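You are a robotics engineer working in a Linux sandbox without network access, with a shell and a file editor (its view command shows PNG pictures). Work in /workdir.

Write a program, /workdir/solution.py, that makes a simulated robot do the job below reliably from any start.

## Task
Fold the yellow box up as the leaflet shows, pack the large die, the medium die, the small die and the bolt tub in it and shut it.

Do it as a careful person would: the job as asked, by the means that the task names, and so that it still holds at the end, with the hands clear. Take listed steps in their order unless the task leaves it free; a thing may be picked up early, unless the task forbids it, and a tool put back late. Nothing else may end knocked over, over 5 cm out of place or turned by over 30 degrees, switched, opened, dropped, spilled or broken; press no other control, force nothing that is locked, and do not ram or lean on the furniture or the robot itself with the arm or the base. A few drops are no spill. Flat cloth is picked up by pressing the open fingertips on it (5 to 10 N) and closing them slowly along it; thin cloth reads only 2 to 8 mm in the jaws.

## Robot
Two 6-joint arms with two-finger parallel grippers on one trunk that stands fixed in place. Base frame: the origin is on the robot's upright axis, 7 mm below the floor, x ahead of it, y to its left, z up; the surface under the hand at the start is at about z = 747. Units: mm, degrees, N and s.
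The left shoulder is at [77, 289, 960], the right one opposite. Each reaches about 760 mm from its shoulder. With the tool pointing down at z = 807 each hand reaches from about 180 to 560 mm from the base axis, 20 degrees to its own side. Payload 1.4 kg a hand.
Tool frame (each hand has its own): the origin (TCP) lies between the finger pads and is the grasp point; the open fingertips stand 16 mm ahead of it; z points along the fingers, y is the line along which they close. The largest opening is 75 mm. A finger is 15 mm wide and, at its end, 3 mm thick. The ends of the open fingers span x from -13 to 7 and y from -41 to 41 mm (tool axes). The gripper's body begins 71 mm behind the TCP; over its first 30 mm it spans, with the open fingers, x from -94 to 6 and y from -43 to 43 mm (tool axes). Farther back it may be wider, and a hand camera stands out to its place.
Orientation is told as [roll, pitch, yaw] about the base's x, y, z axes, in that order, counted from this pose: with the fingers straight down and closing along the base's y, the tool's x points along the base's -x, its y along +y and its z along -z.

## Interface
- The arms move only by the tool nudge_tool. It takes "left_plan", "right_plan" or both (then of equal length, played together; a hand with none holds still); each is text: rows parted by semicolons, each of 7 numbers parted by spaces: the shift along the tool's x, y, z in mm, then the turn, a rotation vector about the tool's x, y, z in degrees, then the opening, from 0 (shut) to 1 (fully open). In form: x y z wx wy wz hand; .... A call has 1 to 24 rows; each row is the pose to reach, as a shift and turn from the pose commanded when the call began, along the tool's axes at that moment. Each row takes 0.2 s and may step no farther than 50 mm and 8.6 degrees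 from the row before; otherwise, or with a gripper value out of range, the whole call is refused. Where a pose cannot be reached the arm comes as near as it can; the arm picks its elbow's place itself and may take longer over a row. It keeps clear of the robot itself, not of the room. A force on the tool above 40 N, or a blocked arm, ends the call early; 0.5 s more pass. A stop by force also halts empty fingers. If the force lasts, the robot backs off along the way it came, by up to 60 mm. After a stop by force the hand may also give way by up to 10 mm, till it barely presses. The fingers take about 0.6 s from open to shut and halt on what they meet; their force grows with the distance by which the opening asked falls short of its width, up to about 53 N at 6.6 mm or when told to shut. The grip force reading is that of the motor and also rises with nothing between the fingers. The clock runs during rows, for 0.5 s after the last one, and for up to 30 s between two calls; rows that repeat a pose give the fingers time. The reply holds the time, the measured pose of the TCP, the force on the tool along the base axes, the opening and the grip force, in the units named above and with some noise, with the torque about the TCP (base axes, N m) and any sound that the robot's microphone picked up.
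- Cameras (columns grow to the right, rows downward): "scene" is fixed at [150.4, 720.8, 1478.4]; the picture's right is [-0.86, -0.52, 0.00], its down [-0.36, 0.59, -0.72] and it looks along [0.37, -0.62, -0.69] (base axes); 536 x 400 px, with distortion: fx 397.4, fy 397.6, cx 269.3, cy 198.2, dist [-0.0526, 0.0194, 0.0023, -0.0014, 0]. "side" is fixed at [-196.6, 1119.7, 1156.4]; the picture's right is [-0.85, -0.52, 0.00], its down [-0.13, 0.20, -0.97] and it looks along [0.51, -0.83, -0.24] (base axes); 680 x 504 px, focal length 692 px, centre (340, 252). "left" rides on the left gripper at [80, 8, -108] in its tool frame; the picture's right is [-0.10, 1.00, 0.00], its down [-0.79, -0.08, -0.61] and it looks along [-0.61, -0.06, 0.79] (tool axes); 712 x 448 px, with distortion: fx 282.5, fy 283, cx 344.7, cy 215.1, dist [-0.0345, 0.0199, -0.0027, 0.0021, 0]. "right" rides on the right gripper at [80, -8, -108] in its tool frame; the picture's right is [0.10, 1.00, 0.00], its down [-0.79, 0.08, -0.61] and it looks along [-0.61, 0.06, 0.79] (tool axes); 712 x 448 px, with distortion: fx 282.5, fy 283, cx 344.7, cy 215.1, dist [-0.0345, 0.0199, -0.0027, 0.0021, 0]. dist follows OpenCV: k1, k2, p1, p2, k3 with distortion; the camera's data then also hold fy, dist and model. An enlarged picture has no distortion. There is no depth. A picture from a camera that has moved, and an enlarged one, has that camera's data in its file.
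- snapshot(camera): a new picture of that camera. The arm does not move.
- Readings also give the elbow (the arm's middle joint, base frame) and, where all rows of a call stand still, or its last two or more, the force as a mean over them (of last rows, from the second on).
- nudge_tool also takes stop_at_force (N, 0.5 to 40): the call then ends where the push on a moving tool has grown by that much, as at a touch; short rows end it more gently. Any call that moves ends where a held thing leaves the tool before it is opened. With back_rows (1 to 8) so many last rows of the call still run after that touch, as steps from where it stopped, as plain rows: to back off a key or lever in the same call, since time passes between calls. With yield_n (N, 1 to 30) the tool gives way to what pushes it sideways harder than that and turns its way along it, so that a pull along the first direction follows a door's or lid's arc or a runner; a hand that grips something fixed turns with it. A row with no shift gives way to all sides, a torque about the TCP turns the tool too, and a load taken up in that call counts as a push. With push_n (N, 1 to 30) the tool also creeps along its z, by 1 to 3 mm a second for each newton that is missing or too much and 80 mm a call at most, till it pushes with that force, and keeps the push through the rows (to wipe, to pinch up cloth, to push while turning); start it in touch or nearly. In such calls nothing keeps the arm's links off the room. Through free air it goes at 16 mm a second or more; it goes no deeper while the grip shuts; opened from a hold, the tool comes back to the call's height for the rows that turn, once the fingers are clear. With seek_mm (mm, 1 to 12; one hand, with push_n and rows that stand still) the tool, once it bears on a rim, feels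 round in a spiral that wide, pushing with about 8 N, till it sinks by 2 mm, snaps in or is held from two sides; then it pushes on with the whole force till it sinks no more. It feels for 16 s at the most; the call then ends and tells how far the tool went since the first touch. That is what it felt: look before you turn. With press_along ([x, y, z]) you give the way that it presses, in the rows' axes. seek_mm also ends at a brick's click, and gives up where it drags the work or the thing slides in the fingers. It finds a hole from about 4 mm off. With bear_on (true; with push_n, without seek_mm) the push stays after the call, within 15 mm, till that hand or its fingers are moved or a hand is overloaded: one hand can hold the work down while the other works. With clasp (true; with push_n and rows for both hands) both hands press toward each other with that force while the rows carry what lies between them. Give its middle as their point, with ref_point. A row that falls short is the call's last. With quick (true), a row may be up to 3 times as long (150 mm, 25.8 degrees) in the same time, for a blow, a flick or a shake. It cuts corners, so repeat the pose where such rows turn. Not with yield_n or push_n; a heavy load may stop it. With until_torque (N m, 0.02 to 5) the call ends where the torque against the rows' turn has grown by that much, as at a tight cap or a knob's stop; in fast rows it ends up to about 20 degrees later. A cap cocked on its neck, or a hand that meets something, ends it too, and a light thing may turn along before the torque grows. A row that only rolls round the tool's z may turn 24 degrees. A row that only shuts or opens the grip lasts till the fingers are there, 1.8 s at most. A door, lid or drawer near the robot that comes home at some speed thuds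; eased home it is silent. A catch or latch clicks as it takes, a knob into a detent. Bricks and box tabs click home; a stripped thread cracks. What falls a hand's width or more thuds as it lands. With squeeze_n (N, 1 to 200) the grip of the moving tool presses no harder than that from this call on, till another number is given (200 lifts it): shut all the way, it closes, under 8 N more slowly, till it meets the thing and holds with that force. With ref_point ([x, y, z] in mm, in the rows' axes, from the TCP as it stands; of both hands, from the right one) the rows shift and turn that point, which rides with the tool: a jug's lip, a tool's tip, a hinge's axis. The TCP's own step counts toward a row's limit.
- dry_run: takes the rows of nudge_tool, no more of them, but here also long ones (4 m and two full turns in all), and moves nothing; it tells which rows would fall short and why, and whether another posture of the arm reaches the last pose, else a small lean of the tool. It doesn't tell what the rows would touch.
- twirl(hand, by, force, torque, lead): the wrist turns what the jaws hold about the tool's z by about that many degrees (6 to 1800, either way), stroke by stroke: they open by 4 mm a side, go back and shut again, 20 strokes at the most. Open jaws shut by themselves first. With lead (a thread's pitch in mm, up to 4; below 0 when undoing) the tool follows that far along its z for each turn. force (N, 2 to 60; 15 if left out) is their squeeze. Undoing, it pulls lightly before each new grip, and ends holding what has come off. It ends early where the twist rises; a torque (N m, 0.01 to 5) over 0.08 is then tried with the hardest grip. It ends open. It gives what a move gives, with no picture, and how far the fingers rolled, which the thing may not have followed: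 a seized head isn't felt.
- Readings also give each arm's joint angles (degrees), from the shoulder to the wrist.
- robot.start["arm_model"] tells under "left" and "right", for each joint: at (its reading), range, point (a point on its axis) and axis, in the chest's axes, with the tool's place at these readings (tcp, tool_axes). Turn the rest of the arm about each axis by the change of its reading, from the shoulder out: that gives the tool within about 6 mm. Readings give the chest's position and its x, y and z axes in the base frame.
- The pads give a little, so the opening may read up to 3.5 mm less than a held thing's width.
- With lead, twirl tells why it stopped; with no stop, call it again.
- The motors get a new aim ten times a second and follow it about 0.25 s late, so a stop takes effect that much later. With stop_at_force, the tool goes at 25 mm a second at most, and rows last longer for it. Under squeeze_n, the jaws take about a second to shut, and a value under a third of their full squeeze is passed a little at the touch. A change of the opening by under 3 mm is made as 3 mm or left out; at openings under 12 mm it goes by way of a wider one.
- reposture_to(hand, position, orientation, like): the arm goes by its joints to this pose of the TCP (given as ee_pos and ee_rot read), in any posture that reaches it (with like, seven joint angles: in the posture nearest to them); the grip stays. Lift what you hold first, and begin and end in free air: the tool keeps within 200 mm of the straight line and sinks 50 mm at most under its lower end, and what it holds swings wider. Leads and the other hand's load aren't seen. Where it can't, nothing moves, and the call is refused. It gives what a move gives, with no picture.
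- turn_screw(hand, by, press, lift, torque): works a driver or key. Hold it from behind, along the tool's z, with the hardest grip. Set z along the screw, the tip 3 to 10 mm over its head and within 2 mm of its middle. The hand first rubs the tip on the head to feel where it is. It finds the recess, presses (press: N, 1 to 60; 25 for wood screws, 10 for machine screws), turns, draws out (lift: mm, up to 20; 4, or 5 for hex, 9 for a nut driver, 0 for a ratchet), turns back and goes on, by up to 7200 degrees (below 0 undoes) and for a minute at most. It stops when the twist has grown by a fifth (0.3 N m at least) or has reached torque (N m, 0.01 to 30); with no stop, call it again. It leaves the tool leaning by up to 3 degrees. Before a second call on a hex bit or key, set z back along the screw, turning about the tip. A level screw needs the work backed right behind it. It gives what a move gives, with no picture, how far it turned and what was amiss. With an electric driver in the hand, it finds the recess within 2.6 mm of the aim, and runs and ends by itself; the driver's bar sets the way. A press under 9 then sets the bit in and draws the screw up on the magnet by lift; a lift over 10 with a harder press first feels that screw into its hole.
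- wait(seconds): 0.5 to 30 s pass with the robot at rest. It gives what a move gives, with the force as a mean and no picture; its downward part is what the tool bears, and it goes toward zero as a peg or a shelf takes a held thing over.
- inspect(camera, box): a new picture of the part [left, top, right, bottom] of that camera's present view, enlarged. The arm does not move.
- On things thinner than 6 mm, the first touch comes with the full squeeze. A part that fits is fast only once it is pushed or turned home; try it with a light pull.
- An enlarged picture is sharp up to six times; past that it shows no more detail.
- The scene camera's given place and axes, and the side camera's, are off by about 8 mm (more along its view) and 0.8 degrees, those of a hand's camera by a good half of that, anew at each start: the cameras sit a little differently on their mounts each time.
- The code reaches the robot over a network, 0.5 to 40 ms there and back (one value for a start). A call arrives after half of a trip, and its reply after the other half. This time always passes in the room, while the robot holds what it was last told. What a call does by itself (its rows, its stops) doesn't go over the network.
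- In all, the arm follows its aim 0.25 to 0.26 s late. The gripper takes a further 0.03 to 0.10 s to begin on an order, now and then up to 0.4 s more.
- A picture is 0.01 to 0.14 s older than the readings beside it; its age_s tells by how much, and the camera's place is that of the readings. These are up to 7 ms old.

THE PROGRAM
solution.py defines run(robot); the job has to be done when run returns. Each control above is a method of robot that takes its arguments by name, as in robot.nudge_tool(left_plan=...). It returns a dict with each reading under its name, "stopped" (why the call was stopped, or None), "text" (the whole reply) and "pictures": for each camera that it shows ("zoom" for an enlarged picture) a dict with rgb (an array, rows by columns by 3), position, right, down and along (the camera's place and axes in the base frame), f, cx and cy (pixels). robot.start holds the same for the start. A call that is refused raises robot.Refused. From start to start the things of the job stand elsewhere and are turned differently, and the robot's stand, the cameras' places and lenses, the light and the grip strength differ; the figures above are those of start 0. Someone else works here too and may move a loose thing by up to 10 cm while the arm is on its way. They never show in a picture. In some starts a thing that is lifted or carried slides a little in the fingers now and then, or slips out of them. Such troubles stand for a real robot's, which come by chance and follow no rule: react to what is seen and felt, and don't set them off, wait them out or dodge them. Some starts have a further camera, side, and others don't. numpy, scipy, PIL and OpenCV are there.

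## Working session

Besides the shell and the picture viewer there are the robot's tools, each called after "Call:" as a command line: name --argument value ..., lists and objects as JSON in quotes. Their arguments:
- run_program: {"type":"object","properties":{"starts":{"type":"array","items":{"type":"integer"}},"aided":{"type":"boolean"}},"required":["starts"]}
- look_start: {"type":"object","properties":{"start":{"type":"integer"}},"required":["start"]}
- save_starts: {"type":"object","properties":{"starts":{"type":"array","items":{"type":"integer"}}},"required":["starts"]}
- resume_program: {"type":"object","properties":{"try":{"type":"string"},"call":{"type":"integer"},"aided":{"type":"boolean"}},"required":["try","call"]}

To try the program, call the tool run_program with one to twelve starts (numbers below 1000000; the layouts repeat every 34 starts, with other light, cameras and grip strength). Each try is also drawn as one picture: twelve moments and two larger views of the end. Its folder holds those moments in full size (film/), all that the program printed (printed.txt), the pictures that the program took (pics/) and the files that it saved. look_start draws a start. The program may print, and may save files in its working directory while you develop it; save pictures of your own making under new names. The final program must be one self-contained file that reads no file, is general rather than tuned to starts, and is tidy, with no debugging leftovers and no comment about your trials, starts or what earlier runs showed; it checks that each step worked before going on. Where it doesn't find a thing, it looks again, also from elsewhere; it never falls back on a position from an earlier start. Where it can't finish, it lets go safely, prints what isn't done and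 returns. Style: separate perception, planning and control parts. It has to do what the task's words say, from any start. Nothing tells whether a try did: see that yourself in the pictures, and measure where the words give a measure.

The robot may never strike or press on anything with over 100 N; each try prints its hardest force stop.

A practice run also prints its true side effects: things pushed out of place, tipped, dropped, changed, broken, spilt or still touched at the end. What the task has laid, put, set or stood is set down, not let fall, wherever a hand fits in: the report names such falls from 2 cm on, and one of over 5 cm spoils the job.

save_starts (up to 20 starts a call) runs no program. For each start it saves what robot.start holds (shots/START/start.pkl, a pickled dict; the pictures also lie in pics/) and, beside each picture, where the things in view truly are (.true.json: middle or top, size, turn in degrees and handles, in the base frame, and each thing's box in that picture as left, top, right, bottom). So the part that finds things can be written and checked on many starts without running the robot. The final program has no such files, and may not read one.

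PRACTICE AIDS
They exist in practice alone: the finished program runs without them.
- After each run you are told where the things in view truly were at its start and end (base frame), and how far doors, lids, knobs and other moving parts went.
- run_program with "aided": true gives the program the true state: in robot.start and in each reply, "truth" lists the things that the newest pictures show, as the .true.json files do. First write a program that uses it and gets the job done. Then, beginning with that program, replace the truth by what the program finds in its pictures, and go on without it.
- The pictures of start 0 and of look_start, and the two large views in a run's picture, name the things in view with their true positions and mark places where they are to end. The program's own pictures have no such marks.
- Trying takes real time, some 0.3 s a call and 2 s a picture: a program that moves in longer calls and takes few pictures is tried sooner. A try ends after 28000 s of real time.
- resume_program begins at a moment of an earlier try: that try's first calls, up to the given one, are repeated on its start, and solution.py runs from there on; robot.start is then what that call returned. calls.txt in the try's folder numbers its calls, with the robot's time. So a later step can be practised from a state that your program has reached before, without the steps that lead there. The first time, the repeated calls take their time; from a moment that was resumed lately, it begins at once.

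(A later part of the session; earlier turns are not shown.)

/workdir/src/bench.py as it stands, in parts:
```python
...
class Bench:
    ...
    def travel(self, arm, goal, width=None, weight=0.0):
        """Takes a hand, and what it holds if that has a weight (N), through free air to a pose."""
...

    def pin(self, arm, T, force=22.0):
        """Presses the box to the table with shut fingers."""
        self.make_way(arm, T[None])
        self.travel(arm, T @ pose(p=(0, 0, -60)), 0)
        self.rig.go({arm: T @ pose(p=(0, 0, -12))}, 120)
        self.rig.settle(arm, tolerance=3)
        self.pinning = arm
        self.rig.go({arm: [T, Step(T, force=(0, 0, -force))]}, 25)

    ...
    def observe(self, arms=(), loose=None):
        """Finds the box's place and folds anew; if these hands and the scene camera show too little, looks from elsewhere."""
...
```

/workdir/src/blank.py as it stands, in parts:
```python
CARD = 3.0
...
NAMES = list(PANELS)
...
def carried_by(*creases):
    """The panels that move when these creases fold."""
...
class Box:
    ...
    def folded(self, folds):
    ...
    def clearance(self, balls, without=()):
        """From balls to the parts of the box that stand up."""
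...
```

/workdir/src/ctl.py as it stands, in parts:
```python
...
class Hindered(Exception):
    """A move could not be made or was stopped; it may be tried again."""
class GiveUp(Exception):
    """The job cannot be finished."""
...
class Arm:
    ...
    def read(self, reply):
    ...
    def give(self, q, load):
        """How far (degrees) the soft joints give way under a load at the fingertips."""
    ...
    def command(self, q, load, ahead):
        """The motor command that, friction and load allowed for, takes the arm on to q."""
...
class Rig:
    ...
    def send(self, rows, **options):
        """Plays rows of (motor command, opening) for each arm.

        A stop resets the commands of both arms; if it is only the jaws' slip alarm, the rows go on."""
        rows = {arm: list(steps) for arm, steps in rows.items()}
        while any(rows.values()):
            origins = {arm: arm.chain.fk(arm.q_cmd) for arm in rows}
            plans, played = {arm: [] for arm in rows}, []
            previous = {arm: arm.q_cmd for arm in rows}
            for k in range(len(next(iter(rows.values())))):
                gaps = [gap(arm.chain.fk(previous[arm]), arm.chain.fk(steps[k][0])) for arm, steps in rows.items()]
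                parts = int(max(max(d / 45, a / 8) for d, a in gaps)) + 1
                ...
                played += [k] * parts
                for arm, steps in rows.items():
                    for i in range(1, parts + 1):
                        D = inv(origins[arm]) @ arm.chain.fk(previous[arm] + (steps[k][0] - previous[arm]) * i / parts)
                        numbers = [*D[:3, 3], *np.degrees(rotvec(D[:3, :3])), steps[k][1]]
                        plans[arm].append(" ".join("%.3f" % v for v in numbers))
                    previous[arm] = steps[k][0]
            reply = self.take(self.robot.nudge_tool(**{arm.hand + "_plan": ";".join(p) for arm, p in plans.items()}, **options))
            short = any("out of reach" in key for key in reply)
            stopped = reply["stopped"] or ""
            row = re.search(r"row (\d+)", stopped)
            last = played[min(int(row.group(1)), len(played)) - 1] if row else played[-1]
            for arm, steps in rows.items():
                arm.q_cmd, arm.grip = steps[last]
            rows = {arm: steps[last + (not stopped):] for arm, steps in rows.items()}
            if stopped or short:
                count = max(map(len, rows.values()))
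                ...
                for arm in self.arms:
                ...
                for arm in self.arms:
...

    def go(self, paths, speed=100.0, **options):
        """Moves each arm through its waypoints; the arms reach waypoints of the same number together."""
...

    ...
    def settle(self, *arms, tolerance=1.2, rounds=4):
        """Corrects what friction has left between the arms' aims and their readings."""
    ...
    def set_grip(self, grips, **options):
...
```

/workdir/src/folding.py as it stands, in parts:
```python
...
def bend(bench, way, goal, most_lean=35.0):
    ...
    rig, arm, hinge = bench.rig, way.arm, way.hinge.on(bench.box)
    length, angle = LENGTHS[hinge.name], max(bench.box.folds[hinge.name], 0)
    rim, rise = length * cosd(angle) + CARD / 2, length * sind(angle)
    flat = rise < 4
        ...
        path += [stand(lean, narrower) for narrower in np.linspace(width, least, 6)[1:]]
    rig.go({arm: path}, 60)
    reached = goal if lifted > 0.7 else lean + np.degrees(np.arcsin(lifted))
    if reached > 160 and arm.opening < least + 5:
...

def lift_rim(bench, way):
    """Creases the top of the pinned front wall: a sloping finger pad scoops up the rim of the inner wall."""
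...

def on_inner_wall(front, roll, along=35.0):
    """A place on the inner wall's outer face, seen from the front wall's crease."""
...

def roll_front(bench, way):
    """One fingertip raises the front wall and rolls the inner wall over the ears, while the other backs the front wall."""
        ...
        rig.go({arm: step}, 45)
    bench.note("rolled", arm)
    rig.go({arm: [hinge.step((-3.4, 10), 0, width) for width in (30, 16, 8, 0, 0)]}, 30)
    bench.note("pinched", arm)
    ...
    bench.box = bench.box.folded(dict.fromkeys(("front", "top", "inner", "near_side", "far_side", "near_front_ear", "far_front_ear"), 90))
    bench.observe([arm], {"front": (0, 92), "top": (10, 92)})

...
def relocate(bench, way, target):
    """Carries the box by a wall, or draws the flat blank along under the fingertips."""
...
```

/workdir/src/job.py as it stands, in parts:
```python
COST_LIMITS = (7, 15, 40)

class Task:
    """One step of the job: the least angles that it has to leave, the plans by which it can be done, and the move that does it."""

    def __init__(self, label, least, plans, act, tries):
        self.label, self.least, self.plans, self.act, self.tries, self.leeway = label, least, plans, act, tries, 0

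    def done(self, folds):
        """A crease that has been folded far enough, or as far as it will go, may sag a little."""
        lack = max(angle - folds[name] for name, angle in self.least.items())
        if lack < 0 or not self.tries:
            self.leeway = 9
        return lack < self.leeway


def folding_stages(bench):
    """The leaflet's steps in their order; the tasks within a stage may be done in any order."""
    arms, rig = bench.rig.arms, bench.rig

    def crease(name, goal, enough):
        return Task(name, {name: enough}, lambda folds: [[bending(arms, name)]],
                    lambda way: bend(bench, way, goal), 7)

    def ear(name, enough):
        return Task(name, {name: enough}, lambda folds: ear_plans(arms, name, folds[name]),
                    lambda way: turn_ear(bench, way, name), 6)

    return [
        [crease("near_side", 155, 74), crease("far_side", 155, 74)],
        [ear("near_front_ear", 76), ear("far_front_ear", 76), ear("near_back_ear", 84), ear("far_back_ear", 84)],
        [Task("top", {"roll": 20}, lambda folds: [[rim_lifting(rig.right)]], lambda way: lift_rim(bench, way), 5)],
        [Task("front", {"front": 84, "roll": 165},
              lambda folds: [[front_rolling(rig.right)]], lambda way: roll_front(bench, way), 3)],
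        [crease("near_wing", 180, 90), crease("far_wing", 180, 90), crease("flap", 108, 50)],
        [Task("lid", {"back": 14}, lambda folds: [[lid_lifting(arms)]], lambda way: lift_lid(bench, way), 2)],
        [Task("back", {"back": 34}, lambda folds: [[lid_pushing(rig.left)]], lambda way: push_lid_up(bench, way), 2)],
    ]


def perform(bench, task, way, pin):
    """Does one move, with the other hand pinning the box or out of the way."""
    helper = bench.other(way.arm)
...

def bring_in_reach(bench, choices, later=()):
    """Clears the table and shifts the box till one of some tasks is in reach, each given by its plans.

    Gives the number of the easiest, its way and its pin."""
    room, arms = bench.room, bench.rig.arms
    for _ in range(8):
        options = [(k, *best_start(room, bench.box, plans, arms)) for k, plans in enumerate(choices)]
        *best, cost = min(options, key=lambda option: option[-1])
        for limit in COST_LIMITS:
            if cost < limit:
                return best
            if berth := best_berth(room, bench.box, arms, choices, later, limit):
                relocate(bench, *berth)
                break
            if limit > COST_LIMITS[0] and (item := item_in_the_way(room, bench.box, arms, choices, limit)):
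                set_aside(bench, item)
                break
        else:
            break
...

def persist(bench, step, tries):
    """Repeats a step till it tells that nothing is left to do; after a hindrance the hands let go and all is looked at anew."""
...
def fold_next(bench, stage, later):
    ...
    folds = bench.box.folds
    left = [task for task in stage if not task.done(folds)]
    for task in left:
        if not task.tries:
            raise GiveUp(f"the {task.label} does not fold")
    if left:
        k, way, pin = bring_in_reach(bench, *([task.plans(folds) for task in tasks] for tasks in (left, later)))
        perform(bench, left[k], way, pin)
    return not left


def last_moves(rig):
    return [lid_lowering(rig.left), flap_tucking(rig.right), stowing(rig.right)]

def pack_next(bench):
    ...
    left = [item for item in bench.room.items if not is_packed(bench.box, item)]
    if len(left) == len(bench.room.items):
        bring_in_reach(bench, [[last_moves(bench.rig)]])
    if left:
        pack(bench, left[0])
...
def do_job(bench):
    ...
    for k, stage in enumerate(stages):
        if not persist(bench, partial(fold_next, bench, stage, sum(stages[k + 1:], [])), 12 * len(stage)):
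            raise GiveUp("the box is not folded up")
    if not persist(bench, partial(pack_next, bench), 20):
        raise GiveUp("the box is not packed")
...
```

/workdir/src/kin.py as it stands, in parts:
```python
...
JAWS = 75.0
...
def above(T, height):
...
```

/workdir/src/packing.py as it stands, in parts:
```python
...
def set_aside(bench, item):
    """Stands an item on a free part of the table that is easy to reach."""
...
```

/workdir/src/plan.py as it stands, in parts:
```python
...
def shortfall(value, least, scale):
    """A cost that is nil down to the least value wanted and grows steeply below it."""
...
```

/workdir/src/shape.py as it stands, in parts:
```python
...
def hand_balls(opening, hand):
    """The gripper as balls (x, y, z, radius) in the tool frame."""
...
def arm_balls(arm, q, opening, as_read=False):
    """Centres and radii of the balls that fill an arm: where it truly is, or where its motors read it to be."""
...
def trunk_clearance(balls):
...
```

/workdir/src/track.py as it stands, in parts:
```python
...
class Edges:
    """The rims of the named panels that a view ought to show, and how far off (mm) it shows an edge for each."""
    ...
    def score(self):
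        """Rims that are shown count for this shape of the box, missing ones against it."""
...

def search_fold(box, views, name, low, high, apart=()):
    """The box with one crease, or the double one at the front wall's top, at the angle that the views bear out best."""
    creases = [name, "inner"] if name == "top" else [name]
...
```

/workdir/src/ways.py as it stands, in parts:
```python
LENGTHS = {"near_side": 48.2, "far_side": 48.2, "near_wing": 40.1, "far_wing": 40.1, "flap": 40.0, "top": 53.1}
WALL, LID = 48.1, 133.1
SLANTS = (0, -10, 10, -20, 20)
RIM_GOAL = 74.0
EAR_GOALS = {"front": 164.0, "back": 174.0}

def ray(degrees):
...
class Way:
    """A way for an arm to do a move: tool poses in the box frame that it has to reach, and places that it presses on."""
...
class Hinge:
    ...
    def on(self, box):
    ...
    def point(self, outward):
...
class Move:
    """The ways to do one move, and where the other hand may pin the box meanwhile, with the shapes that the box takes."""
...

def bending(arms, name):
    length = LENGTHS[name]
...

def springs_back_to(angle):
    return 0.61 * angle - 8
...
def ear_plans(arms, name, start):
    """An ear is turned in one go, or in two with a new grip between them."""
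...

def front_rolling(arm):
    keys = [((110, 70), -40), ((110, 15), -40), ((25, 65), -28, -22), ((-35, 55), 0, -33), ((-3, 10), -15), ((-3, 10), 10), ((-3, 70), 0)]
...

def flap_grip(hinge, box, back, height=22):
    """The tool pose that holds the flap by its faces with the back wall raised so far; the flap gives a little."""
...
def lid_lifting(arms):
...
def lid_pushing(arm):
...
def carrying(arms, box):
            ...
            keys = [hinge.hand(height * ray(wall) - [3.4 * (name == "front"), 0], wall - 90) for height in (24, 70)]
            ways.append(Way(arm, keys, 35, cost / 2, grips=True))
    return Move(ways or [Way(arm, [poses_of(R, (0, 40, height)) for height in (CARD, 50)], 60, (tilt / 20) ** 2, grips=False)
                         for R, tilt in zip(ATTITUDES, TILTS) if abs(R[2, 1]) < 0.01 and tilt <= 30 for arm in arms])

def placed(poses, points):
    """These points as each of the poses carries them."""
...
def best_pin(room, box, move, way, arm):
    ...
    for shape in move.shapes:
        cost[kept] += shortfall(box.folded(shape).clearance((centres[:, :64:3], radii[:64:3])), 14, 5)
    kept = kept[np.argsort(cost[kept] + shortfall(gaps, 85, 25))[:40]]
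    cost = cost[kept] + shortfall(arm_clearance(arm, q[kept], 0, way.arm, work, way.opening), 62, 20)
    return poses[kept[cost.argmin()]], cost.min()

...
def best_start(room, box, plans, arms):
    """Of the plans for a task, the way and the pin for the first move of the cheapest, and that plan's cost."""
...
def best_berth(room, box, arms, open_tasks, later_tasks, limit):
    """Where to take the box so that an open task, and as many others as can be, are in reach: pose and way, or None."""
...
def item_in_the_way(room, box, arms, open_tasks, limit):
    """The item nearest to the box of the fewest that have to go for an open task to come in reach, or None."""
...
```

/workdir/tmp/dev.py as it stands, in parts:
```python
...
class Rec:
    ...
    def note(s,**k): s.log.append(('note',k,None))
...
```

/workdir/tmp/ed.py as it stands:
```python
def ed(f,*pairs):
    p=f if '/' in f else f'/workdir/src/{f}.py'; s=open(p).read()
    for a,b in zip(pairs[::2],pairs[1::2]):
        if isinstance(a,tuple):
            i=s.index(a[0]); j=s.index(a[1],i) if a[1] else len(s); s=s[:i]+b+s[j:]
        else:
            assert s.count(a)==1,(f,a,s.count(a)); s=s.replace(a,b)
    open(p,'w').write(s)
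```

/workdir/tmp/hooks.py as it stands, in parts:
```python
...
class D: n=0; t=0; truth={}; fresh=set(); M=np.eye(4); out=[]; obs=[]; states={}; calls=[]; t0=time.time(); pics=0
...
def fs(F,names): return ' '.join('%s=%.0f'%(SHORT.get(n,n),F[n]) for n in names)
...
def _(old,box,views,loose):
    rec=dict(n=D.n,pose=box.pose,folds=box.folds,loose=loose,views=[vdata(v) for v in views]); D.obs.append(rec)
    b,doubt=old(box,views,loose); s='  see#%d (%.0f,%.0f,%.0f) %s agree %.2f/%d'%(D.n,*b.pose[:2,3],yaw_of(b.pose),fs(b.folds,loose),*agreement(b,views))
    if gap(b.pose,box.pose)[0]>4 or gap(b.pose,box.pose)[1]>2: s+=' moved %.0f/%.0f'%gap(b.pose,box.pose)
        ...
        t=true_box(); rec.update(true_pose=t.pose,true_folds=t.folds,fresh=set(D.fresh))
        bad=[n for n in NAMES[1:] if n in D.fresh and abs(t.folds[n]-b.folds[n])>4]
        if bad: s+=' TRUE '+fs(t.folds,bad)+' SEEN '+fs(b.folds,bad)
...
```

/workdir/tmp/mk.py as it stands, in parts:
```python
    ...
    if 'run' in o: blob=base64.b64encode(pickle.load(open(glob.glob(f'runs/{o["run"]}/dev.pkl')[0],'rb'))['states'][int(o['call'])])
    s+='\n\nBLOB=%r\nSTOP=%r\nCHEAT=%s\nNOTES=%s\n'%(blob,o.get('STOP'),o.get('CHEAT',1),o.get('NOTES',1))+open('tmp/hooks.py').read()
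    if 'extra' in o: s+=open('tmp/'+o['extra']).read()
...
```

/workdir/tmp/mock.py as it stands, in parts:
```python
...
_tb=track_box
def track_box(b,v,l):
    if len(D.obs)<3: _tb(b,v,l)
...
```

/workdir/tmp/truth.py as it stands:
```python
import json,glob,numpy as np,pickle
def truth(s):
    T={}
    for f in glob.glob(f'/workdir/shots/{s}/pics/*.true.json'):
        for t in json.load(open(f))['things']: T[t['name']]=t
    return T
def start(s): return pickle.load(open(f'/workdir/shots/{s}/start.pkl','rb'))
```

```bash
cd /workdir
cat > tmp/e.py <<'E'
exec(open('tmp/ed.py').read())
ed('ctl','''            short = any("out of reach" in key for key in reply)
''','',
('            if stopped or short:','    def go(self'),'''            if stopped:
                count = max(map(len, rows.values()))
                rows = {arm: rows.get(arm, [(arm.q_cmd, arm.grip)] * count) for arm in self.arms}
            self.heed(reply)

    def heed(self, reply):
        """Keeps the commands in step with a call that was stopped or fell short; only the jaws' slip alarm is passed over."""
        stopped = reply["stopped"]
        halted = stopped and "left the tool" not in stopped
        shortfalls = [0.0]
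        for arm in self.arms:
            for key in reply:
                if key.startswith(arm.hand) and "out of reach" in key:
                    arm.anchored = False
                    shortfalls += map(float, re.findall(r"short by ([\\d.]+)", str(reply[key])))
            if stopped:
                arm.q_cmd, arm.anchored = arm.q.copy(), False
            if halted:
                arm.q_aim, arm.load = arm.q.copy(), np.zeros(6)
        if halted or max(shortfalls) > 15:
            raise Hindered(stopped or "a pose is out of reach")

''','''for each arm.

        A stop resets the commands of both arms; if it is only the jaws' slip alarm, the rows go on."""''','''for each arm, in as few calls as can be."""''')
ed('track',('''    """The box with one crease, or the double''','def track_box'),'''    """The box with one crease at the angle that the views bear out best. The front wall's top counts as one with the next."""
    names = [panel for panel in carried_by(name) if panel not in apart]
    angles = np.arange(low, high + 1, 2.5)
    if name == "top":
        name, shapes = "roll", [{"top": share * angle, "inner": (1 - share) * angle} for angle in angles for share in (0.5, 0.65, 0.85)]
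    else:
        shapes = [{name: angle} for angle in angles]
    return max(map(box.folded, shapes), key=lambda b: likeness(b, views, names) - 0.05 * abs(b.folds[name] - box.folds[name]))


''','def search_fold','''def likeness(box, views, names):
    return sum(Edges(view, box, names, 1.6).score() for view in views)


def search_fold''')
ed('ways',('def bending(arms, name):','def springs_back_to'),'''def scraping(box, way, touched):
    """Cost of the hand's coming near standing panels other than those that it is to touch."""
    hand = hand_balls(way.opening, way.arm.hand)
    return shortfall(box.clearance((placed(box.pose @ way.keys, hand[:, :3]), hand[:, 3]), touched).min(), 18, 6)


def bending(arms, name):
    length = LENGTHS[name]
    keys = [((-15, 50), 0, -37), ((-15, 0), -7, -37), ((-20, 0), 35, -30), ((-length - 5, 0), 35, -30)][:3 if name == "top" else 4]
    alongs = (200, 184, 216) if "wing" in name else (0,) if name == "top" else (0, -40, 40)
    return Move([Way(arm, [hinge.hand(*key) for key in keys], JAWS, cost, [hinge.point(-20), hinge.point(length + 4)], hinge=hinge)
                 for hinge, cost in hinges(name, alongs, SLANTS) for arm in arms])


''','RIM_GOAL = 74.0\n','',
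('def front_rolling(arm):','def flap_grip'),'''FRONT_PINS = [(x, y, cost) for x in (-45, 0, 45) for y, cost in ((15, 0), (42, 0), (100, 5))] + [(0, 58, 0)]


def hooking(arm):
    keys = [((112, 50), -10, 12), ((110, 0), -10, 12), ((50, 40), -10, 12), ((21, 14), -12, 8), ((35, 75), 12)]
    return Move([Way(arm, [hinge.hand(*key) for key in keys], 24, cost, [hinge.point(36), hinge.point(105)], hinge=hinge)
                 for hinge, cost in hinges("front", (0, -15, 15), SLANTS)], FRONT_PINS)


def front_rolling(arm):
    keys = [((95, 60), -42, 34), ((52, 12), -42, 34), ((8, 40), -45, 22), ((0, 24), 0, 17), ((-3, 10), -15), ((-3, 10), 10), ((-3, 70), 0)]
    return Move([Way(arm, [hinge.hand(*key) for key in keys], 50, cost, hinge=hinge)
                 for hinge, cost in hinges("front", (0, -25, 25), SLANTS)], FRONT_PINS, [{"front": 90, "top": 50, "inner": 40}])


''',
'''            ways.append(Way(arm, keys, 35, cost / 2, grips=True))
''','''            ways.append(Way(arm, keys, 35, cost / 2, grips=True))
            ways[-1].cost += scraping(box, ways[-1], [*carried_by(name), "near_front_ear", "far_front_ear"] if name == "front" else [name])
''',
'''        cost[kept] += shortfall(box.folded(shape).clearance((centres[:, :64:3], radii[:64:3])), 14, 5)''','''        cost[kept] += shortfall(box.folded(shape).clearance((centres[:, :64:2], radii[:64:2])), 19, 5)''',
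'''    return poses[kept[cost.argmin()]], cost.min()''','''    pressing = np.array([angles + arm.give(angles, np.eye(6)[2] * -PIN_FORCE) for angles in q[kept]])
    cost += shortfall(trunk_clearance(arm_balls(arm, pressing, 0, as_read=True)), 24, 8)
    return poses[kept[cost.argmin()]], cost.min()''','SLANTS = (','PIN_FORCE = 22.0\nSLANTS = (')
ed('bench','def pin(self, arm, T, force=22.0)','def pin(self, arm, T)','(0, 0, -force)','(0, 0, -PIN_FORCE)')
ed('folding','    rig.go({arm: path}, 60)\n','    rig.go({arm: path}, 60, squeeze_n=21 if flat else 13)\n',
'length, angle = LENGTHS[hinge.name], max(bench.box.folds[hinge.name], 0)','length, angle = LENGTHS[hinge.name], max(bench.box.folds["roll" if hinge.name == "top" else hinge.name], 0)',
('def lift_rim','def on_inner_wall'),'',
('def roll_front','    bench.note("rolled"'),'''def form_hook(bench, way):
    """Creases the front wall's top by laying the inner wall right over, then its foot by lifting the inner wall."""
    rig, arm, hinge = bench.rig, way.arm, way.hinge.on(bench.box)
    start = bench.box.folds["roll"]

    def at_rim(roll, off=(0, 0), push=0.0, lift=0.0):
        place = np.maximum([WALL, -CARD - start / 2] + LENGTHS["top"] * ray(roll), -0.5) + off
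        return hinge.step(place, -10, 24, 1, lift * ray(roll + 90) - push * ray(roll))

    def on_face(roll, force):
        return hinge.step(on_inner_wall(0, roll, 29), -11, np.interp(roll, [120, 165], [24, 16]), 1, force * ray(roll + 90))

    def gripping(front, lift=0.0, width=0.0):
        lean = min(front / 2, 12)
        return hinge.step(on_inner_wall(front, 90 + lean - front, 29) - [2.5, 0], lean, width, force=lift * ray(front + 90))

    bench.travel(arm, at_rim(start, (10, 50)).T, 24)
    rig.go({arm: at_rim(start, (10, 8))})
    rig.settle(arm, tolerance=2, rounds=2)
    rig.go({arm: [at_rim(start, (10, 0)), at_rim(start, (6, 0), lift=-2), at_rim(start, push=3, lift=-2), at_rim(start, push=11, lift=-2)]}, 25)
    rig.go({arm: [at_rim(roll, push=np.interp(roll, [30, 70], [11, 5]), lift=min((roll - start) / 6, 3.5))
                  for roll in np.linspace(start, max(start, 70), 6)] + [on_face(90, 6)]}, 45)
    bench.note("upright", arm)
    rig.go({arm: [on_face(roll, 7.5) for roll in (110, 130, 150)] + [on_face(170, 10), on_face(170, 10)]}, 45)
    bench.note("over", arm)
    rig.go({arm: [on_face(150, 5), on_face(120, 2), on_face(90, 0), gripping(0, width=24)]}, 60)
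    bench.note("back", arm)
    rig.set_grip({arm: 0}, squeeze_n=25)
    if arm.opening > 0.7:
        rig.go({arm: [gripping(front, 4) for front in (10, 20, 35, 50)]}, 45)
    bench.note("raised", arm)
    rig.go({arm: [gripping(35, 2), gripping(22)] + [gripping(22, width=width) for width in (15, 30, 40)]
            + [above(gripping(22).T, 35)]}, 60, squeeze_n=200)
    bench.box = bench.box.folded({"front": 22, "top": 48, "inner": 38})
    bench.observe([arm], {"front": (-3, 50), "top": (0, 120)})


def roll_front(bench, way):
    """The outer finger raises the hooked front wall over the ears; the inner one presses the inner wall down, and both pinch it home."""
    rig, arm, hinge = bench.rig, way.arm, way.hinge.on(bench.box)
    start = bench.box.folds["front"]

    def behind(front, lean, width, force=(0, 0), height=41, off=(0, 0)):
        return hinge.step(height * ray(front) - CARD / 2 * ray(front + 90) + off, lean, width, 1, force)

    bench.travel(arm, behind(start, -42, 70, off=(56, 48)).T, 70)
    rig.go({arm: behind(start, -42, 70, off=(16, 0))}, 70)
    rig.settle(arm, tolerance=2)
    rig.go({arm: [behind(front, -44, 70, min((front - start) / 5, 5) * ray(front + 100)) for front in np.linspace(start, 78, 6)]
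            + [behind(80, -45, width, (-5, 0)) for width in (57, 44)]}, 45)
    for step in [behind(84, -25, 42, (-4, -1)), behind(88, -8, 40, (-3, -5), 37), behind(90, 0, 34, (-2, -10), 24), behind(90, 0, 20, (0, -10), 16)]:
        bench.note("rolling", arm)
        rig.go({arm: step}, 45)
''','for width in (30, 16, 8, 0, 0)]','for width in (16, 8, 0, 0)]','"top": (10, 92)}','"top": (20, 185)}')
ed('job',('class Task:','def perform'),'''class Task:
    """One step of the job: the least angles that it has to leave, the plans by which it can be done, and the move that does it.

    The tasks that it needs have to be still in order whenever it is begun."""

    def __init__(self, label, least, plans, act, tries, needs=()):
        self.label, self.least, self.plans, self.act, self.tries, self.needs = label, least, plans, act, tries, needs
        self.leeway = 0

    def done(self, folds):
        """A crease that has been folded far enough, or as far as it will go, may sag a little."""
        lack = max(angle - folds[name] for name, angle in self.least.items())
        if lack < 0 or not self.tries:
            self.leeway = 4 if self.tries else 9
        return lack < self.leeway


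def folding_stages(bench):
    """The leaflet's steps in their order; the tasks within a stage may be done in any order."""
    arms, rig = bench.rig.arms, bench.rig

    def task(label, least, move, act, tries, needs=()):
        return Task(label, least, lambda folds: [[move]], partial(act, bench), tries, needs)

    def crease(name, goal, enough, measure=None):
        return task(name, {measure or name: enough}, bending(arms, name), partial(bend, goal=goal), 10)

    def ear(name, enough):
        return Task(name, {name: enough}, lambda folds: ear_plans(arms, name, folds[name]), partial(turn_ear, bench, name=name), 7)

    front_ears = [ear("near_front_ear", 77), ear("far_front_ear", 77)]
    back_ears = [ear("near_back_ear", 85), ear("far_back_ear", 85)]
    return [
        [crease("near_side", 155, 74), crease("far_side", 155, 74)],
        front_ears + back_ears,
        [crease("top", 80, 5, "roll")],
        [task("hook", {"roll": 60, "front": 10}, hooking(rig.right), form_hook, 3)],
        [task("front", {"front": 84, "roll": 165}, front_rolling(rig.right), roll_front, 2, front_ears)],
        [crease("near_wing", 180, 90), crease("far_wing", 180, 90), crease("flap", 108, 50)],
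        [task("lid", {"back": 14}, lid_lifting(arms), lift_lid, 2, back_ears)],
        [task("back", {"back": 34}, lid_pushing(rig.left), push_lid_up, 2)],
    ]


''',
('def bring_in_reach','def persist'),'''def bring_in_reach(bench, choices, later=()):
    """Of some tasks, each given by its plans, the number of the easiest with its way and pin, if one is in reach.

    Otherwise the box is shifted or an item cleared out of its way, and None is given."""
    room, arms = bench.room, bench.rig.arms
    options = [(k, *best_start(room, bench.box, plans, arms)) for k, plans in enumerate(choices)]
    *best, cost = min(options, key=lambda option: option[-1])
    for limit in COST_LIMITS:
        if cost < limit:
            return best
        if berth := best_berth(room, bench.box, arms, choices, later, limit):
            return relocate(bench, *berth)
        if limit > COST_LIMITS[0] and (item := item_in_the_way(room, bench.box, arms, choices, limit)):
            return set_aside(bench, item)
    raise GiveUp("the box cannot be brought within reach")


''',
('    left = [task for task in stage if not','def last_moves'),'''    left = [task for task in stage if not task.done(folds)]
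    if undone := [need for task in left for need in task.needs if not need.done(folds)]:
        left, later = undone, left + later
    for task in left:
        if not task.tries:
            raise GiveUp(f"the {task.label} does not fold")
    if left and (easiest := bring_in_reach(bench, *([task.plans(folds) for task in tasks] for tasks in (left, later)))):
        perform(bench, left[easiest[0]], *easiest[1:])
    return not left


''','''    if len(left) == len(bench.room.items):
        bring_in_reach(bench, [[last_moves(bench.rig)]])
''','''    if len(left) == len(bench.room.items) and not bring_in_reach(bench, [[last_moves(bench.rig)]]):
        return False
''','12 * len(stage)','12 + 12 * len(stage)','partial(pack_next, bench), 20','partial(pack_next, bench), 26')
ed('tmp/hooks.py',"fs(b.folds,loose)","fs(b.folds,['roll' if n=='top' else n for n in loose])","bad=[n for n in NAMES[1:] if n in D.fresh and abs(t.folds[n]-b.folds[n])>4]","bad=[n for n in NAMES[1:] if n in D.fresh and abs(t.folds[m:='roll' if n in('top','inner') else n]-b.folds[m])>4]")
E
python tmp/e.py && python tmp/mk.py && timeout 500 python tmp/mock.py 10 70 | grep -v see# | cut -c1-100 | tail -32
```

```text
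2364 lines
#80 t=107/7 near_side l (40, -1, 10) 
#91 t=126/8 far_side l (40, -1, -10) 
#105 t=155/9 far_side l (40, -1, -10) 
#117 t=175/9 far_side l (40, -1, -10) 
#130 t=197/10 far_back_ear l (1, 0, 174.0) pin [ -55. -152.] tilt 0
#155 t=240/11 near_back_ear l (-1, 24, 174.0) pin [   0. -152.] tilt 10
#178 t=276/12 near_front_ear r (-1, 24, 164.0) pin [ 55. 225.] tilt 0
#201 t=310 carry l to (355,100,-10)
#219 t=334/18 far_front_ear r (1, 0, 126) pin [ 55. 225.] tilt 0
#243 t=374/18 far_front_ear l (1, 24, 164.0) pin [   0. -152.] tilt 20
#265 t=407/18 top l (0, -1, 10) 
#278 t=431/19 hook r (0, -1, 0) pin [ 0. 58.] tilt 10
#301 t=465/19 front r (0, -1, 0) pin [ 0. 58.] tilt 20
#337 t=523/20 far_wing l (200, 1, 0) 
#351 t=552/20 far_wing l (200, 1, 0) 
#364 t=578/21 flap l (0, 1, 0) 
#376 t=599/21 flap l (0, 1, 0) 
#387 t=617/21 near_wing l (184, -1, 0) 
#400 t=641/21 near_wing l (184, -1, 0) 
#412 t=663/22 lid l (0, 1, 0) pin [  0. -35.] tilt 0
#436 t=701 carry l to (355,100,10)
#453 t=724/145 back l (-35, 1, 0) pin [-45. -10.] tilt 20
#471 t=756 pack -
#471 t=756 carry l to (310,20,0)
#489 t=780 pack -
#516 t=813 pack -
#543 t=845 pack -
#570 t=876 pack -
#596 t=907 pack -
#603 t=909 shut -
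PRINT #631 The box is folded, packed and shut.
END #633 t=958 wall 153
```

Call:
run_program --starts '[2,7,10,21]' --aided true

```text
start 2: the program ran to its end; ended at 929 s after 551 calls; force stops 0; side effects: none; picture: runs/104_start2/film.png
truly, at the start (base frame, mm): yellow box middle [434.0, 75.0, 737.0], turned -38.0 degrees; large die middle [303.0, -249.0, 752.0], turned 79.0 degrees; yellow box inside top [435.0, 76.0, 738.0], turned -38.0 degrees; medium die middle [459.0, -245.0, 750.0], turned -93.0 degrees; small die middle [369.0, -311.0, 749.0], turned -131.0 degrees; bolt tub middle [288.0, -319.0, 751.0], turned -86.0 degrees; yellow box left front ear middle [287.0, 66.0, 737.0], turned to -0.0 degrees (shut 90.0, open 0.0); yellow box wall top middle [358.0, -22.0, 737.0], turned to -0.0 degrees (shut 90.0, open 0.0); yellow box inner wall middle [342.0, -43.0, 737.0], turned to 0.0 degrees (shut 90.0, open 0.0); yellow box front wall middle [375.0, 0.0, 737.0], turned to -0.0 degrees (shut 90.0, open 0.0); yellow box left side middle [347.0, 143.0, 737.0], turned to 0.0 degrees (shut 90.0, open 0.0); yellow box right front ear middle [461.0, -70.0, 737.0], turned to -0.0 degrees (shut 90.0, open 0.0); yellow box left back ear middle [406.0, 218.0, 737.0], turned to 0.0 degrees (shut 90.0, open 0.0); yellow box right side middle [521.0, 7.0, 737.0], turned to 0.0 degrees (shut 90.0, open 0.0); yellow box back wall middle [493.0, 150.0, 737.0], turned to -0.0 degrees (shut 90.0, open 0.0); yellow box right back ear middle [580.0, 82.0, 737.0], turned to 0.0 degrees (shut 90.0, open 0.0)
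truly, at the end (base frame, mm): yellow box middle [379.0, 97.0, 737.0], turned -19.0 degrees; large die middle [303.0, -249.0, 752.0], turned 79.0 degrees; yellow box inside top [379.0, 99.0, 739.0], turned -19.0 degrees; medium die middle [459.0, -245.0, 750.0], turned -93.0 degrees; small die middle [369.0, -311.0, 749.0], turned -131.0 degrees; bolt tub middle [288.0, -319.0, 751.0], turned -86.0 degrees; yellow box left lid wing middle [345.0, 309.0, 737.0], turned to 0.1 degrees (shut 90.0, open 0.0); yellow box left back ear middle [337.0, 184.0, 768.0], turned to 90.4 degrees (shut 90.0, open 0.0); yellow box lid flap middle [466.0, 355.0, 737.0], turned to 0.3 degrees (shut 90.0, open 0.0); yellow box lid middle [439.0, 274.0, 737.0], turned to -0.0 degrees (shut 90.0, open 0.0); yellow box left side middle [290.0, 127.0, 760.0], turned to 73.0 degrees (shut 90.0, open 0.0); yellow box back wall middle [410.0, 188.0, 737.0], turned to 0.0 degrees (shut 90.0, open 0.0); yellow box right back ear middle [464.0, 140.0, 767.0], turned to 90.6 degrees (shut 90.0, open 0.0); yellow box right lid wing middle [535.0, 244.0, 737.0], turned to 0.4 degrees (shut 90.0, open 0.0); yellow box left front ear middle [294.0, 52.0, 769.0], turned to 86.8 degrees (shut 90.0, open 0.0); caddy middle [529.0, 553.0, 748.0], turned -97.0 degrees
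truly, parts that move: yellow box left front ear turns from 90 (shut) to 0 (open) degrees: -0 at the start, -6.7 to 164 on the way, 86.8 at the end; yellow box wall top turns from 90 (shut) to 0 (open) degrees: -0 at the start, -0.4 to 14.8 on the way, -0.1 at the end; yellow box inner wall turns from 90 (shut) to 0 (open) degrees: 0 at the start, 0 to 14.6 on the way, 0.1 at the end; yellow box front wall turns from 90 (shut) to 0 (open) degrees: -0 at the start, -7.1 to 12.2 on the way, 0 at the end; yellow box left side turns from 90 (shut) to 0 (open) degrees: 0 at the start, 0 to 138 on the way, 73 at the end; yellow box right front ear turns from 90 (shut) to 0 (open) degrees: -0 at the start, -9.8 to 154.5 on the way, 84.1 at the end; yellow box left back ear turns from 90 (shut) to 0 (open) degrees: 0 at the start, -6.7 to 164.6 on the way, 90.4 at the end; yellow box right side turns from 90 (shut) to 0 (open) degrees: 0 at the start, 0 to 139.6 on the way, 74.5 at the end
Not done: the hook does not fold

start 7: the program ran to its end; ended at 779 s after 441 calls; force stops 0; side effects: none; picture: runs/104_start7/film.png
truly, at the start (base frame, mm): yellow box middle [483.0, 167.0, 750.0], turned 19.0 degrees; large die middle [570.0, -85.0, 765.0], turned 109.0 degrees; yellow box inside top [483.0, 169.0, 751.0], turned 19.0 degrees; medium die middle [538.0, -234.0, 763.0], turned 4.0 degrees; small die middle [447.0, -81.0, 762.0], turned 117.0 degrees; bolt tub middle [356.0, -157.0, 764.0], turned 23.0 degrees; yellow box left side middle [379.0, 132.0, 750.0], turned to 0.0 degrees (shut 90.0, open 0.0); yellow box left back ear middle [348.0, 222.0, 750.0], turned to 0.0 degrees (shut 90.0, open 0.0); yellow box left front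 ear middle [410.0, 40.0, 750.0], turned to -0.0 degrees (shut 90.0, open 0.0); yellow box back wall middle [453.0, 258.0, 750.0], turned to -0.0 degrees (shut 90.0, open 0.0); yellow box front wall middle [514.0, 76.0, 750.0], turned to -0.0 degrees (shut 90.0, open 0.0); yellow box left lid wing middle [328.0, 315.0, 750.0], turned to 0.0 degrees (shut 90.0, open 0.0); yellow box wall top middle [523.0, 51.0, 750.0], turned to -0.0 degrees (shut 90.0, open 0.0); yellow box inner wall middle [531.0, 25.0, 750.0], turned to 0.0 degrees (shut 90.0, open 0.0); yellow box lid middle [424.0, 344.0, 750.0], turned to -0.0 degrees (shut 90.0, open 0.0); yellow box right side middle [588.0, 203.0, 750.0], turned to 0.0 degrees (shut 90.0, open 0.0)
truly, at the end (base frame, mm): yellow box middle [404.0, 141.0, 750.0], turned -4.0 degrees; large die middle [570.0, -85.0, 765.0], turned 109.0 degrees; yellow box inside top [404.0, 143.0, 752.0], turned -4.0 degrees; medium die middle [538.0, -234.0, 763.0], turned 4.0 degrees; small die middle [441.0, -77.0, 762.0], turned 117.0 degrees; bolt tub middle [356.0, -157.0, 764.0], turned 23.0 degrees; yellow box lid flap middle [424.0, 413.0, 750.0], turned to -0.0 degrees (shut 90.0, open 0.0); yellow box lid middle [418.0, 327.0, 750.0], turned to 0.0 degrees (shut 90.0, open 0.0); yellow box left lid wing middle [318.0, 337.0, 750.0], turned to 0.1 degrees (shut 90.0, open 0.0); yellow box right lid wing middle [518.0, 323.0, 750.0], turned to 0.1 degrees (shut 90.0, open 0.0); yellow box left back ear middle [342.0, 214.0, 780.0], turned to 90.7 degrees (shut 90.0, open 0.0); yellow box back wall middle [411.0, 237.0, 750.0], turned to 0.0 degrees (shut 90.0, open 0.0); yellow box right back ear middle [474.0, 204.0, 779.0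], turned to 91.9 degrees (shut 90.0, open 0.0); yellow box left side middle [311.0, 148.0, 773.0], turned to 74.2 degrees (shut 90.0, open 0.0); yellow box right side middle [496.0, 135.0, 774.0], turned to 77.5 degrees (shut 90.0, open 0.0); yellow box left front ear middle [334.0, 74.0, 781.0], turned to 83.1 degrees (shut 90.0, open 0.0)
truly, parts that move: yellow box left side turns from 90 (shut) to 0 (open) degrees: 0 at the start, 0 to 138.3 on the way, 74.2 at the end; yellow box left back ear turns from 90 (shut) to 0 (open) degrees: 0 at the start, -7.6 to 165.2 on the way, 90.7 at the end; yellow box left front ear turns from 90 (shut) to 0 (open) degrees: -0 at the start, -7.6 to 161 on the way, 83.1 at the end; yellow box back wall turns from 90 (shut) to 0 (open) degrees: -0 at the start, -1 to 3.9 on the way, 0 at the end; yellow box front wall turns from 90 (shut) to 0 (open) degrees: -0 at the start, -6.5 to 29.3 on the way, 10.4 at the end; yellow box left lid wing turns from 90 (shut) to 0 (open) degrees: 0 at the start, 0 to 0.1 on the way, 0.1 at the end; yellow box wall top turns from 90 (shut) to 0 (open) degrees: -0 at the start, -0.2 to 39 on the way, 19.7 at the end; yellow box inner wall turns from 90 (shut) to 0 (open) degrees: 0 at the start, -1 to 31.4 on the way, 17.4 at the end
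Not done: the hook does not fold

start 10: the program ran to its end; ended at 777 s after 448 calls; force stops 2, the hardest at 40 N; side effects: none; picture: runs/104_start10/film.png
truly, at the start (base frame, mm): yellow box middle [433.0, 79.0, 733.0], turned 8.0 degrees; large die middle [606.0, -165.0, 748.0], turned -45.0 degrees; yellow box inside top [433.0, 81.0, 734.0], turned 8.0 degrees; medium die middle [403.0, -212.0, 746.0], turned 47.0 degrees; small die middle [490.0, -215.0, 745.0], turned 85.0 degrees; bolt tub middle [366.0, -135.0, 747.0], turned 47.0 degrees; yellow box left side middle [324.0, 64.0, 733.0], turned to 0.0 degrees (shut 90.0, open 0.0); yellow box left front ear middle [337.0, -32.0, 733.0], turned to -0.0 degrees (shut 90.0, open 0.0); yellow box left back ear middle [311.0, 159.0, 733.0], turned to 0.0 degrees (shut 90.0, open 0.0); yellow box front wall middle [446.0, -15.0, 733.0], turned to -0.0 degrees (shut 90.0, open 0.0); yellow box wall top middle [450.0, -43.0, 733.0], turned to -0.0 degrees (shut 90.0, open 0.0); yellow box back wall middle [420.0, 174.0, 733.0], turned to -0.0 degrees (shut 90.0, open 0.0); yellow box inner wall middle [454.0, -69.0, 733.0], turned to 0.0 degrees (shut 90.0, open 0.0); yellow box left lid wing middle [309.0, 253.0, 733.0], turned to 0.0 degrees (shut 90.0, open 0.0); yellow box lid middle [408.0, 264.0, 733.0], turned to -0.0 degrees (shut 90.0, open 0.0); yellow box right side middle [543.0, 94.0, 733.0], turned to 0.0 degrees (shut 90.0, open 0.0)
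truly, at the end (base frame, mm): yellow box middle [400.0, 97.0, 733.0], turned -24.0 degrees; large die middle [606.0, -165.0, 748.0], turned -45.0 degrees; yellow box inside top [401.0, 98.0, 734.0], turned -24.0 degrees; medium die middle [403.0, -212.0, 746.0], turned 47.0 degrees; small die middle [490.0, -215.0, 745.0], turned 85.0 degrees; bolt tub middle [365.0, -102.0, 747.0], turned 47.0 degrees; yellow box left lid wing middle [387.0, 311.0, 733.0], turned to 0.0 degrees (shut 90.0, open 0.0); yellow box lid flap middle [512.0, 345.0, 733.0], turned to 0.0 degrees (shut 90.0, open 0.0); yellow box lid middle [477.0, 267.0, 733.0], turned to -0.0 degrees (shut 90.0, open 0.0); yellow box left back ear middle [366.0, 187.0, 764.0], turned to 90.5 degrees (shut 90.0, open 0.0); yellow box back wall middle [439.0, 184.0, 733.0], turned to 0.0 degrees (shut 90.0, open 0.0); caddy middle [451.0, 637.0, 744.0], turned -90.0 degrees; yellow box right lid wing middle [569.0, 228.0, 733.0], turned to 0.1 degrees (shut 90.0, open 0.0); yellow box left side middle [314.0, 136.0, 756.0], turned to 72.5 degrees (shut 90.0, open 0.0); yellow box right back ear middle [488.0, 131.0, 762.0], turned to 91.1 degrees (shut 90.0, open 0.0); yellow box left front ear middle [311.0, 60.0, 764.0], turned to 85.9 degrees (shut 90.0, open 0.0)
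truly, parts that move: yellow box left side turns from 90 (shut) to 0 (open) degrees: 0 at the start, 0 to 130.6 on the way, 72.5 at the end; yellow box left front ear turns from 90 (shut) to 0 (open) degrees: -0 at the start, -0.4 to 163.5 on the way, 85.9 at the end; yellow box left back ear turns from 90 (shut) to 0 (open) degrees: 0 at the start, -0.4 to 165.4 on the way, 90.5 at the end; yellow box front wall turns from 90 (shut) to 0 (open) degrees: -0 at the start, -12.9 to 54.7 on the way, 24.8 at the end; yellow box wall top turns from 90 (shut) to 0 (open) degrees: -0 at the start, -0.2 to 47.4 on the way, 22.8 at the end; yellow box back wall turns from 90 (shut) to 0 (open) degrees: -0 at the start, -2 to 5.7 on the way, 0 at the end; yellow box inner wall turns from 90 (shut) to 0 (open) degrees: 0 at the start, -2.6 to 31.5 on the way, 15.8 at the end; yellow box left lid wing turns from 90 (shut) to 0 (open) degrees: 0 at the start, 0 to 0 on the way, 0 at the end
Trying again: stopped in row 11 (left hand): the force on the tool passed its limit at 40 N (the readings are from after the
Trying again: stopped in row 10 (right hand): the force on the tool passed its limit at 40 N (the readings are from after th
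Not done: the hook does not fold

start 21: the program ran to its end; ended at 721 s after 417 calls; force stops 0; side effects: none; picture: runs/104_start21/film.png
truly, at the start (base frame, mm): yellow box middle [431.0, 101.0, 747.0], turned 10.0 degrees; large die middle [468.0, -178.0, 762.0], turned -132.0 degrees; yellow box inside top [431.0, 102.0, 748.0], turned 10.0 degrees; medium die middle [274.0, -77.0, 760.0], turned 166.0 degrees; small die middle [359.0, -219.0, 759.0], turned 170.0 degrees; bolt tub middle [445.0, -95.0, 761.0], turned 6.0 degrees; yellow box left side middle [322.0, 82.0, 747.0], turned to 0.0 degrees (shut 90.0, open 0.0); yellow box left back ear middle [306.0, 176.0, 747.0], turned to 0.0 degrees (shut 90.0, open 0.0); yellow box left front ear middle [339.0, -14.0, 747.0], turned to -0.0 degrees (shut 90.0, open 0.0); yellow box back wall middle [415.0, 195.0, 747.0], turned to -0.0 degrees (shut 90.0, open 0.0); yellow box front wall middle [448.0, 6.0, 747.0], turned to -0.0 degrees (shut 90.0, open 0.0); yellow box wall top middle [452.0, -21.0, 747.0], turned to -0.0 degrees (shut 90.0, open 0.0); yellow box left lid wing middle [300.0, 270.0, 747.0], turned to 0.0 degrees (shut 90.0, open 0.0); yellow box inner wall middle [457.0, -47.0, 747.0], turned to 0.0 degrees (shut 90.0, open 0.0); yellow box lid middle [399.0, 284.0, 747.0], turned to -0.0 degrees (shut 90.0, open 0.0); yellow box right side middle [540.0, 120.0, 747.0], turned to 0.0 degrees (shut 90.0, open 0.0)
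truly, at the end (base frame, mm): yellow box middle [388.0, 124.0, 747.0], turned -19.0 degrees; large die middle [468.0, -178.0, 762.0], turned -132.0 degrees; yellow box inside top [389.0, 126.0, 748.0], turned -19.0 degrees; medium die middle [274.0, -77.0, 760.0], turned 166.0 degrees; small die middle [359.0, -219.0, 759.0], turned 170.0 degrees; bolt tub middle [410.0, -183.0, 761.0], turned 4.0 degrees; yellow box left lid wing middle [357.0, 336.0, 747.0], turned to 0.0 degrees (shut 90.0, open 0.0); yellow box lid flap middle [479.0, 381.0, 747.0], turned to 0.1 degrees (shut 90.0, open 0.0); yellow box lid middle [450.0, 300.0, 747.0], turned to -0.3 degrees (shut 90.0, open 0.0); yellow box left back ear middle [349.0, 210.0, 776.0], turned to 90.4 degrees (shut 90.0, open 0.0); yellow box back wall middle [420.0, 214.0, 747.0], turned to 0.2 degrees (shut 90.0, open 0.0); yellow box left side middle [302.0, 155.0, 770.0], turned to 76.5 degrees (shut 90.0, open 0.0); yellow box right lid wing middle [546.0, 269.0, 747.0], turned to 0.1 degrees (shut 90.0, open 0.0); yellow box right back ear middle [474.0, 169.0, 776.0], turned to 85.9 degrees (shut 90.0, open 0.0); caddy middle [486.0, 637.0, 758.0], turned -95.0 degrees; yellow box left front ear middle [305.0, 79.0, 777.0], turned to 86.3 degrees (shut 90.0, open 0.0)
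truly, parts that move: yellow box left side turns from 90 (shut) to 0 (open) degrees: 0 at the start, 0 to 138.7 on the way, 76.5 at the end; yellow box left back ear turns from 90 (shut) to 0 (open) degrees: 0 at the start, -8.2 to 164.8 on the way, 90.4 at the end; yellow box left front ear turns from 90 (shut) to 0 (open) degrees: -0 at the start, -8.2 to 163.9 on the way, 86.3 at the end; yellow box back wall turns from 90 (shut) to 0 (open) degrees: -0 at the start, -1.2 to 9 on the way, 0.2 at the end; yellow box front wall turns from 90 (shut) to 0 (open) degrees: -0 at the start, -2.1 to 14.7 on the way, 0.5 at the end; yellow box wall top turns from 90 (shut) to 0 (open) degrees: -0 at the start, -0.3 to 157.4 on the way, 90.8 at the end; yellow box left lid wing turns from 90 (shut) to 0 (open) degrees: 0 at the start, 0 to 0 on the way, 0 at the end; yellow box inner wall turns from 90 (shut) to 0 (open) degrees: 0 at the start, -2.1 to 12.8 on the way, 0.7 at the end
Not done: the hook does not fold
```

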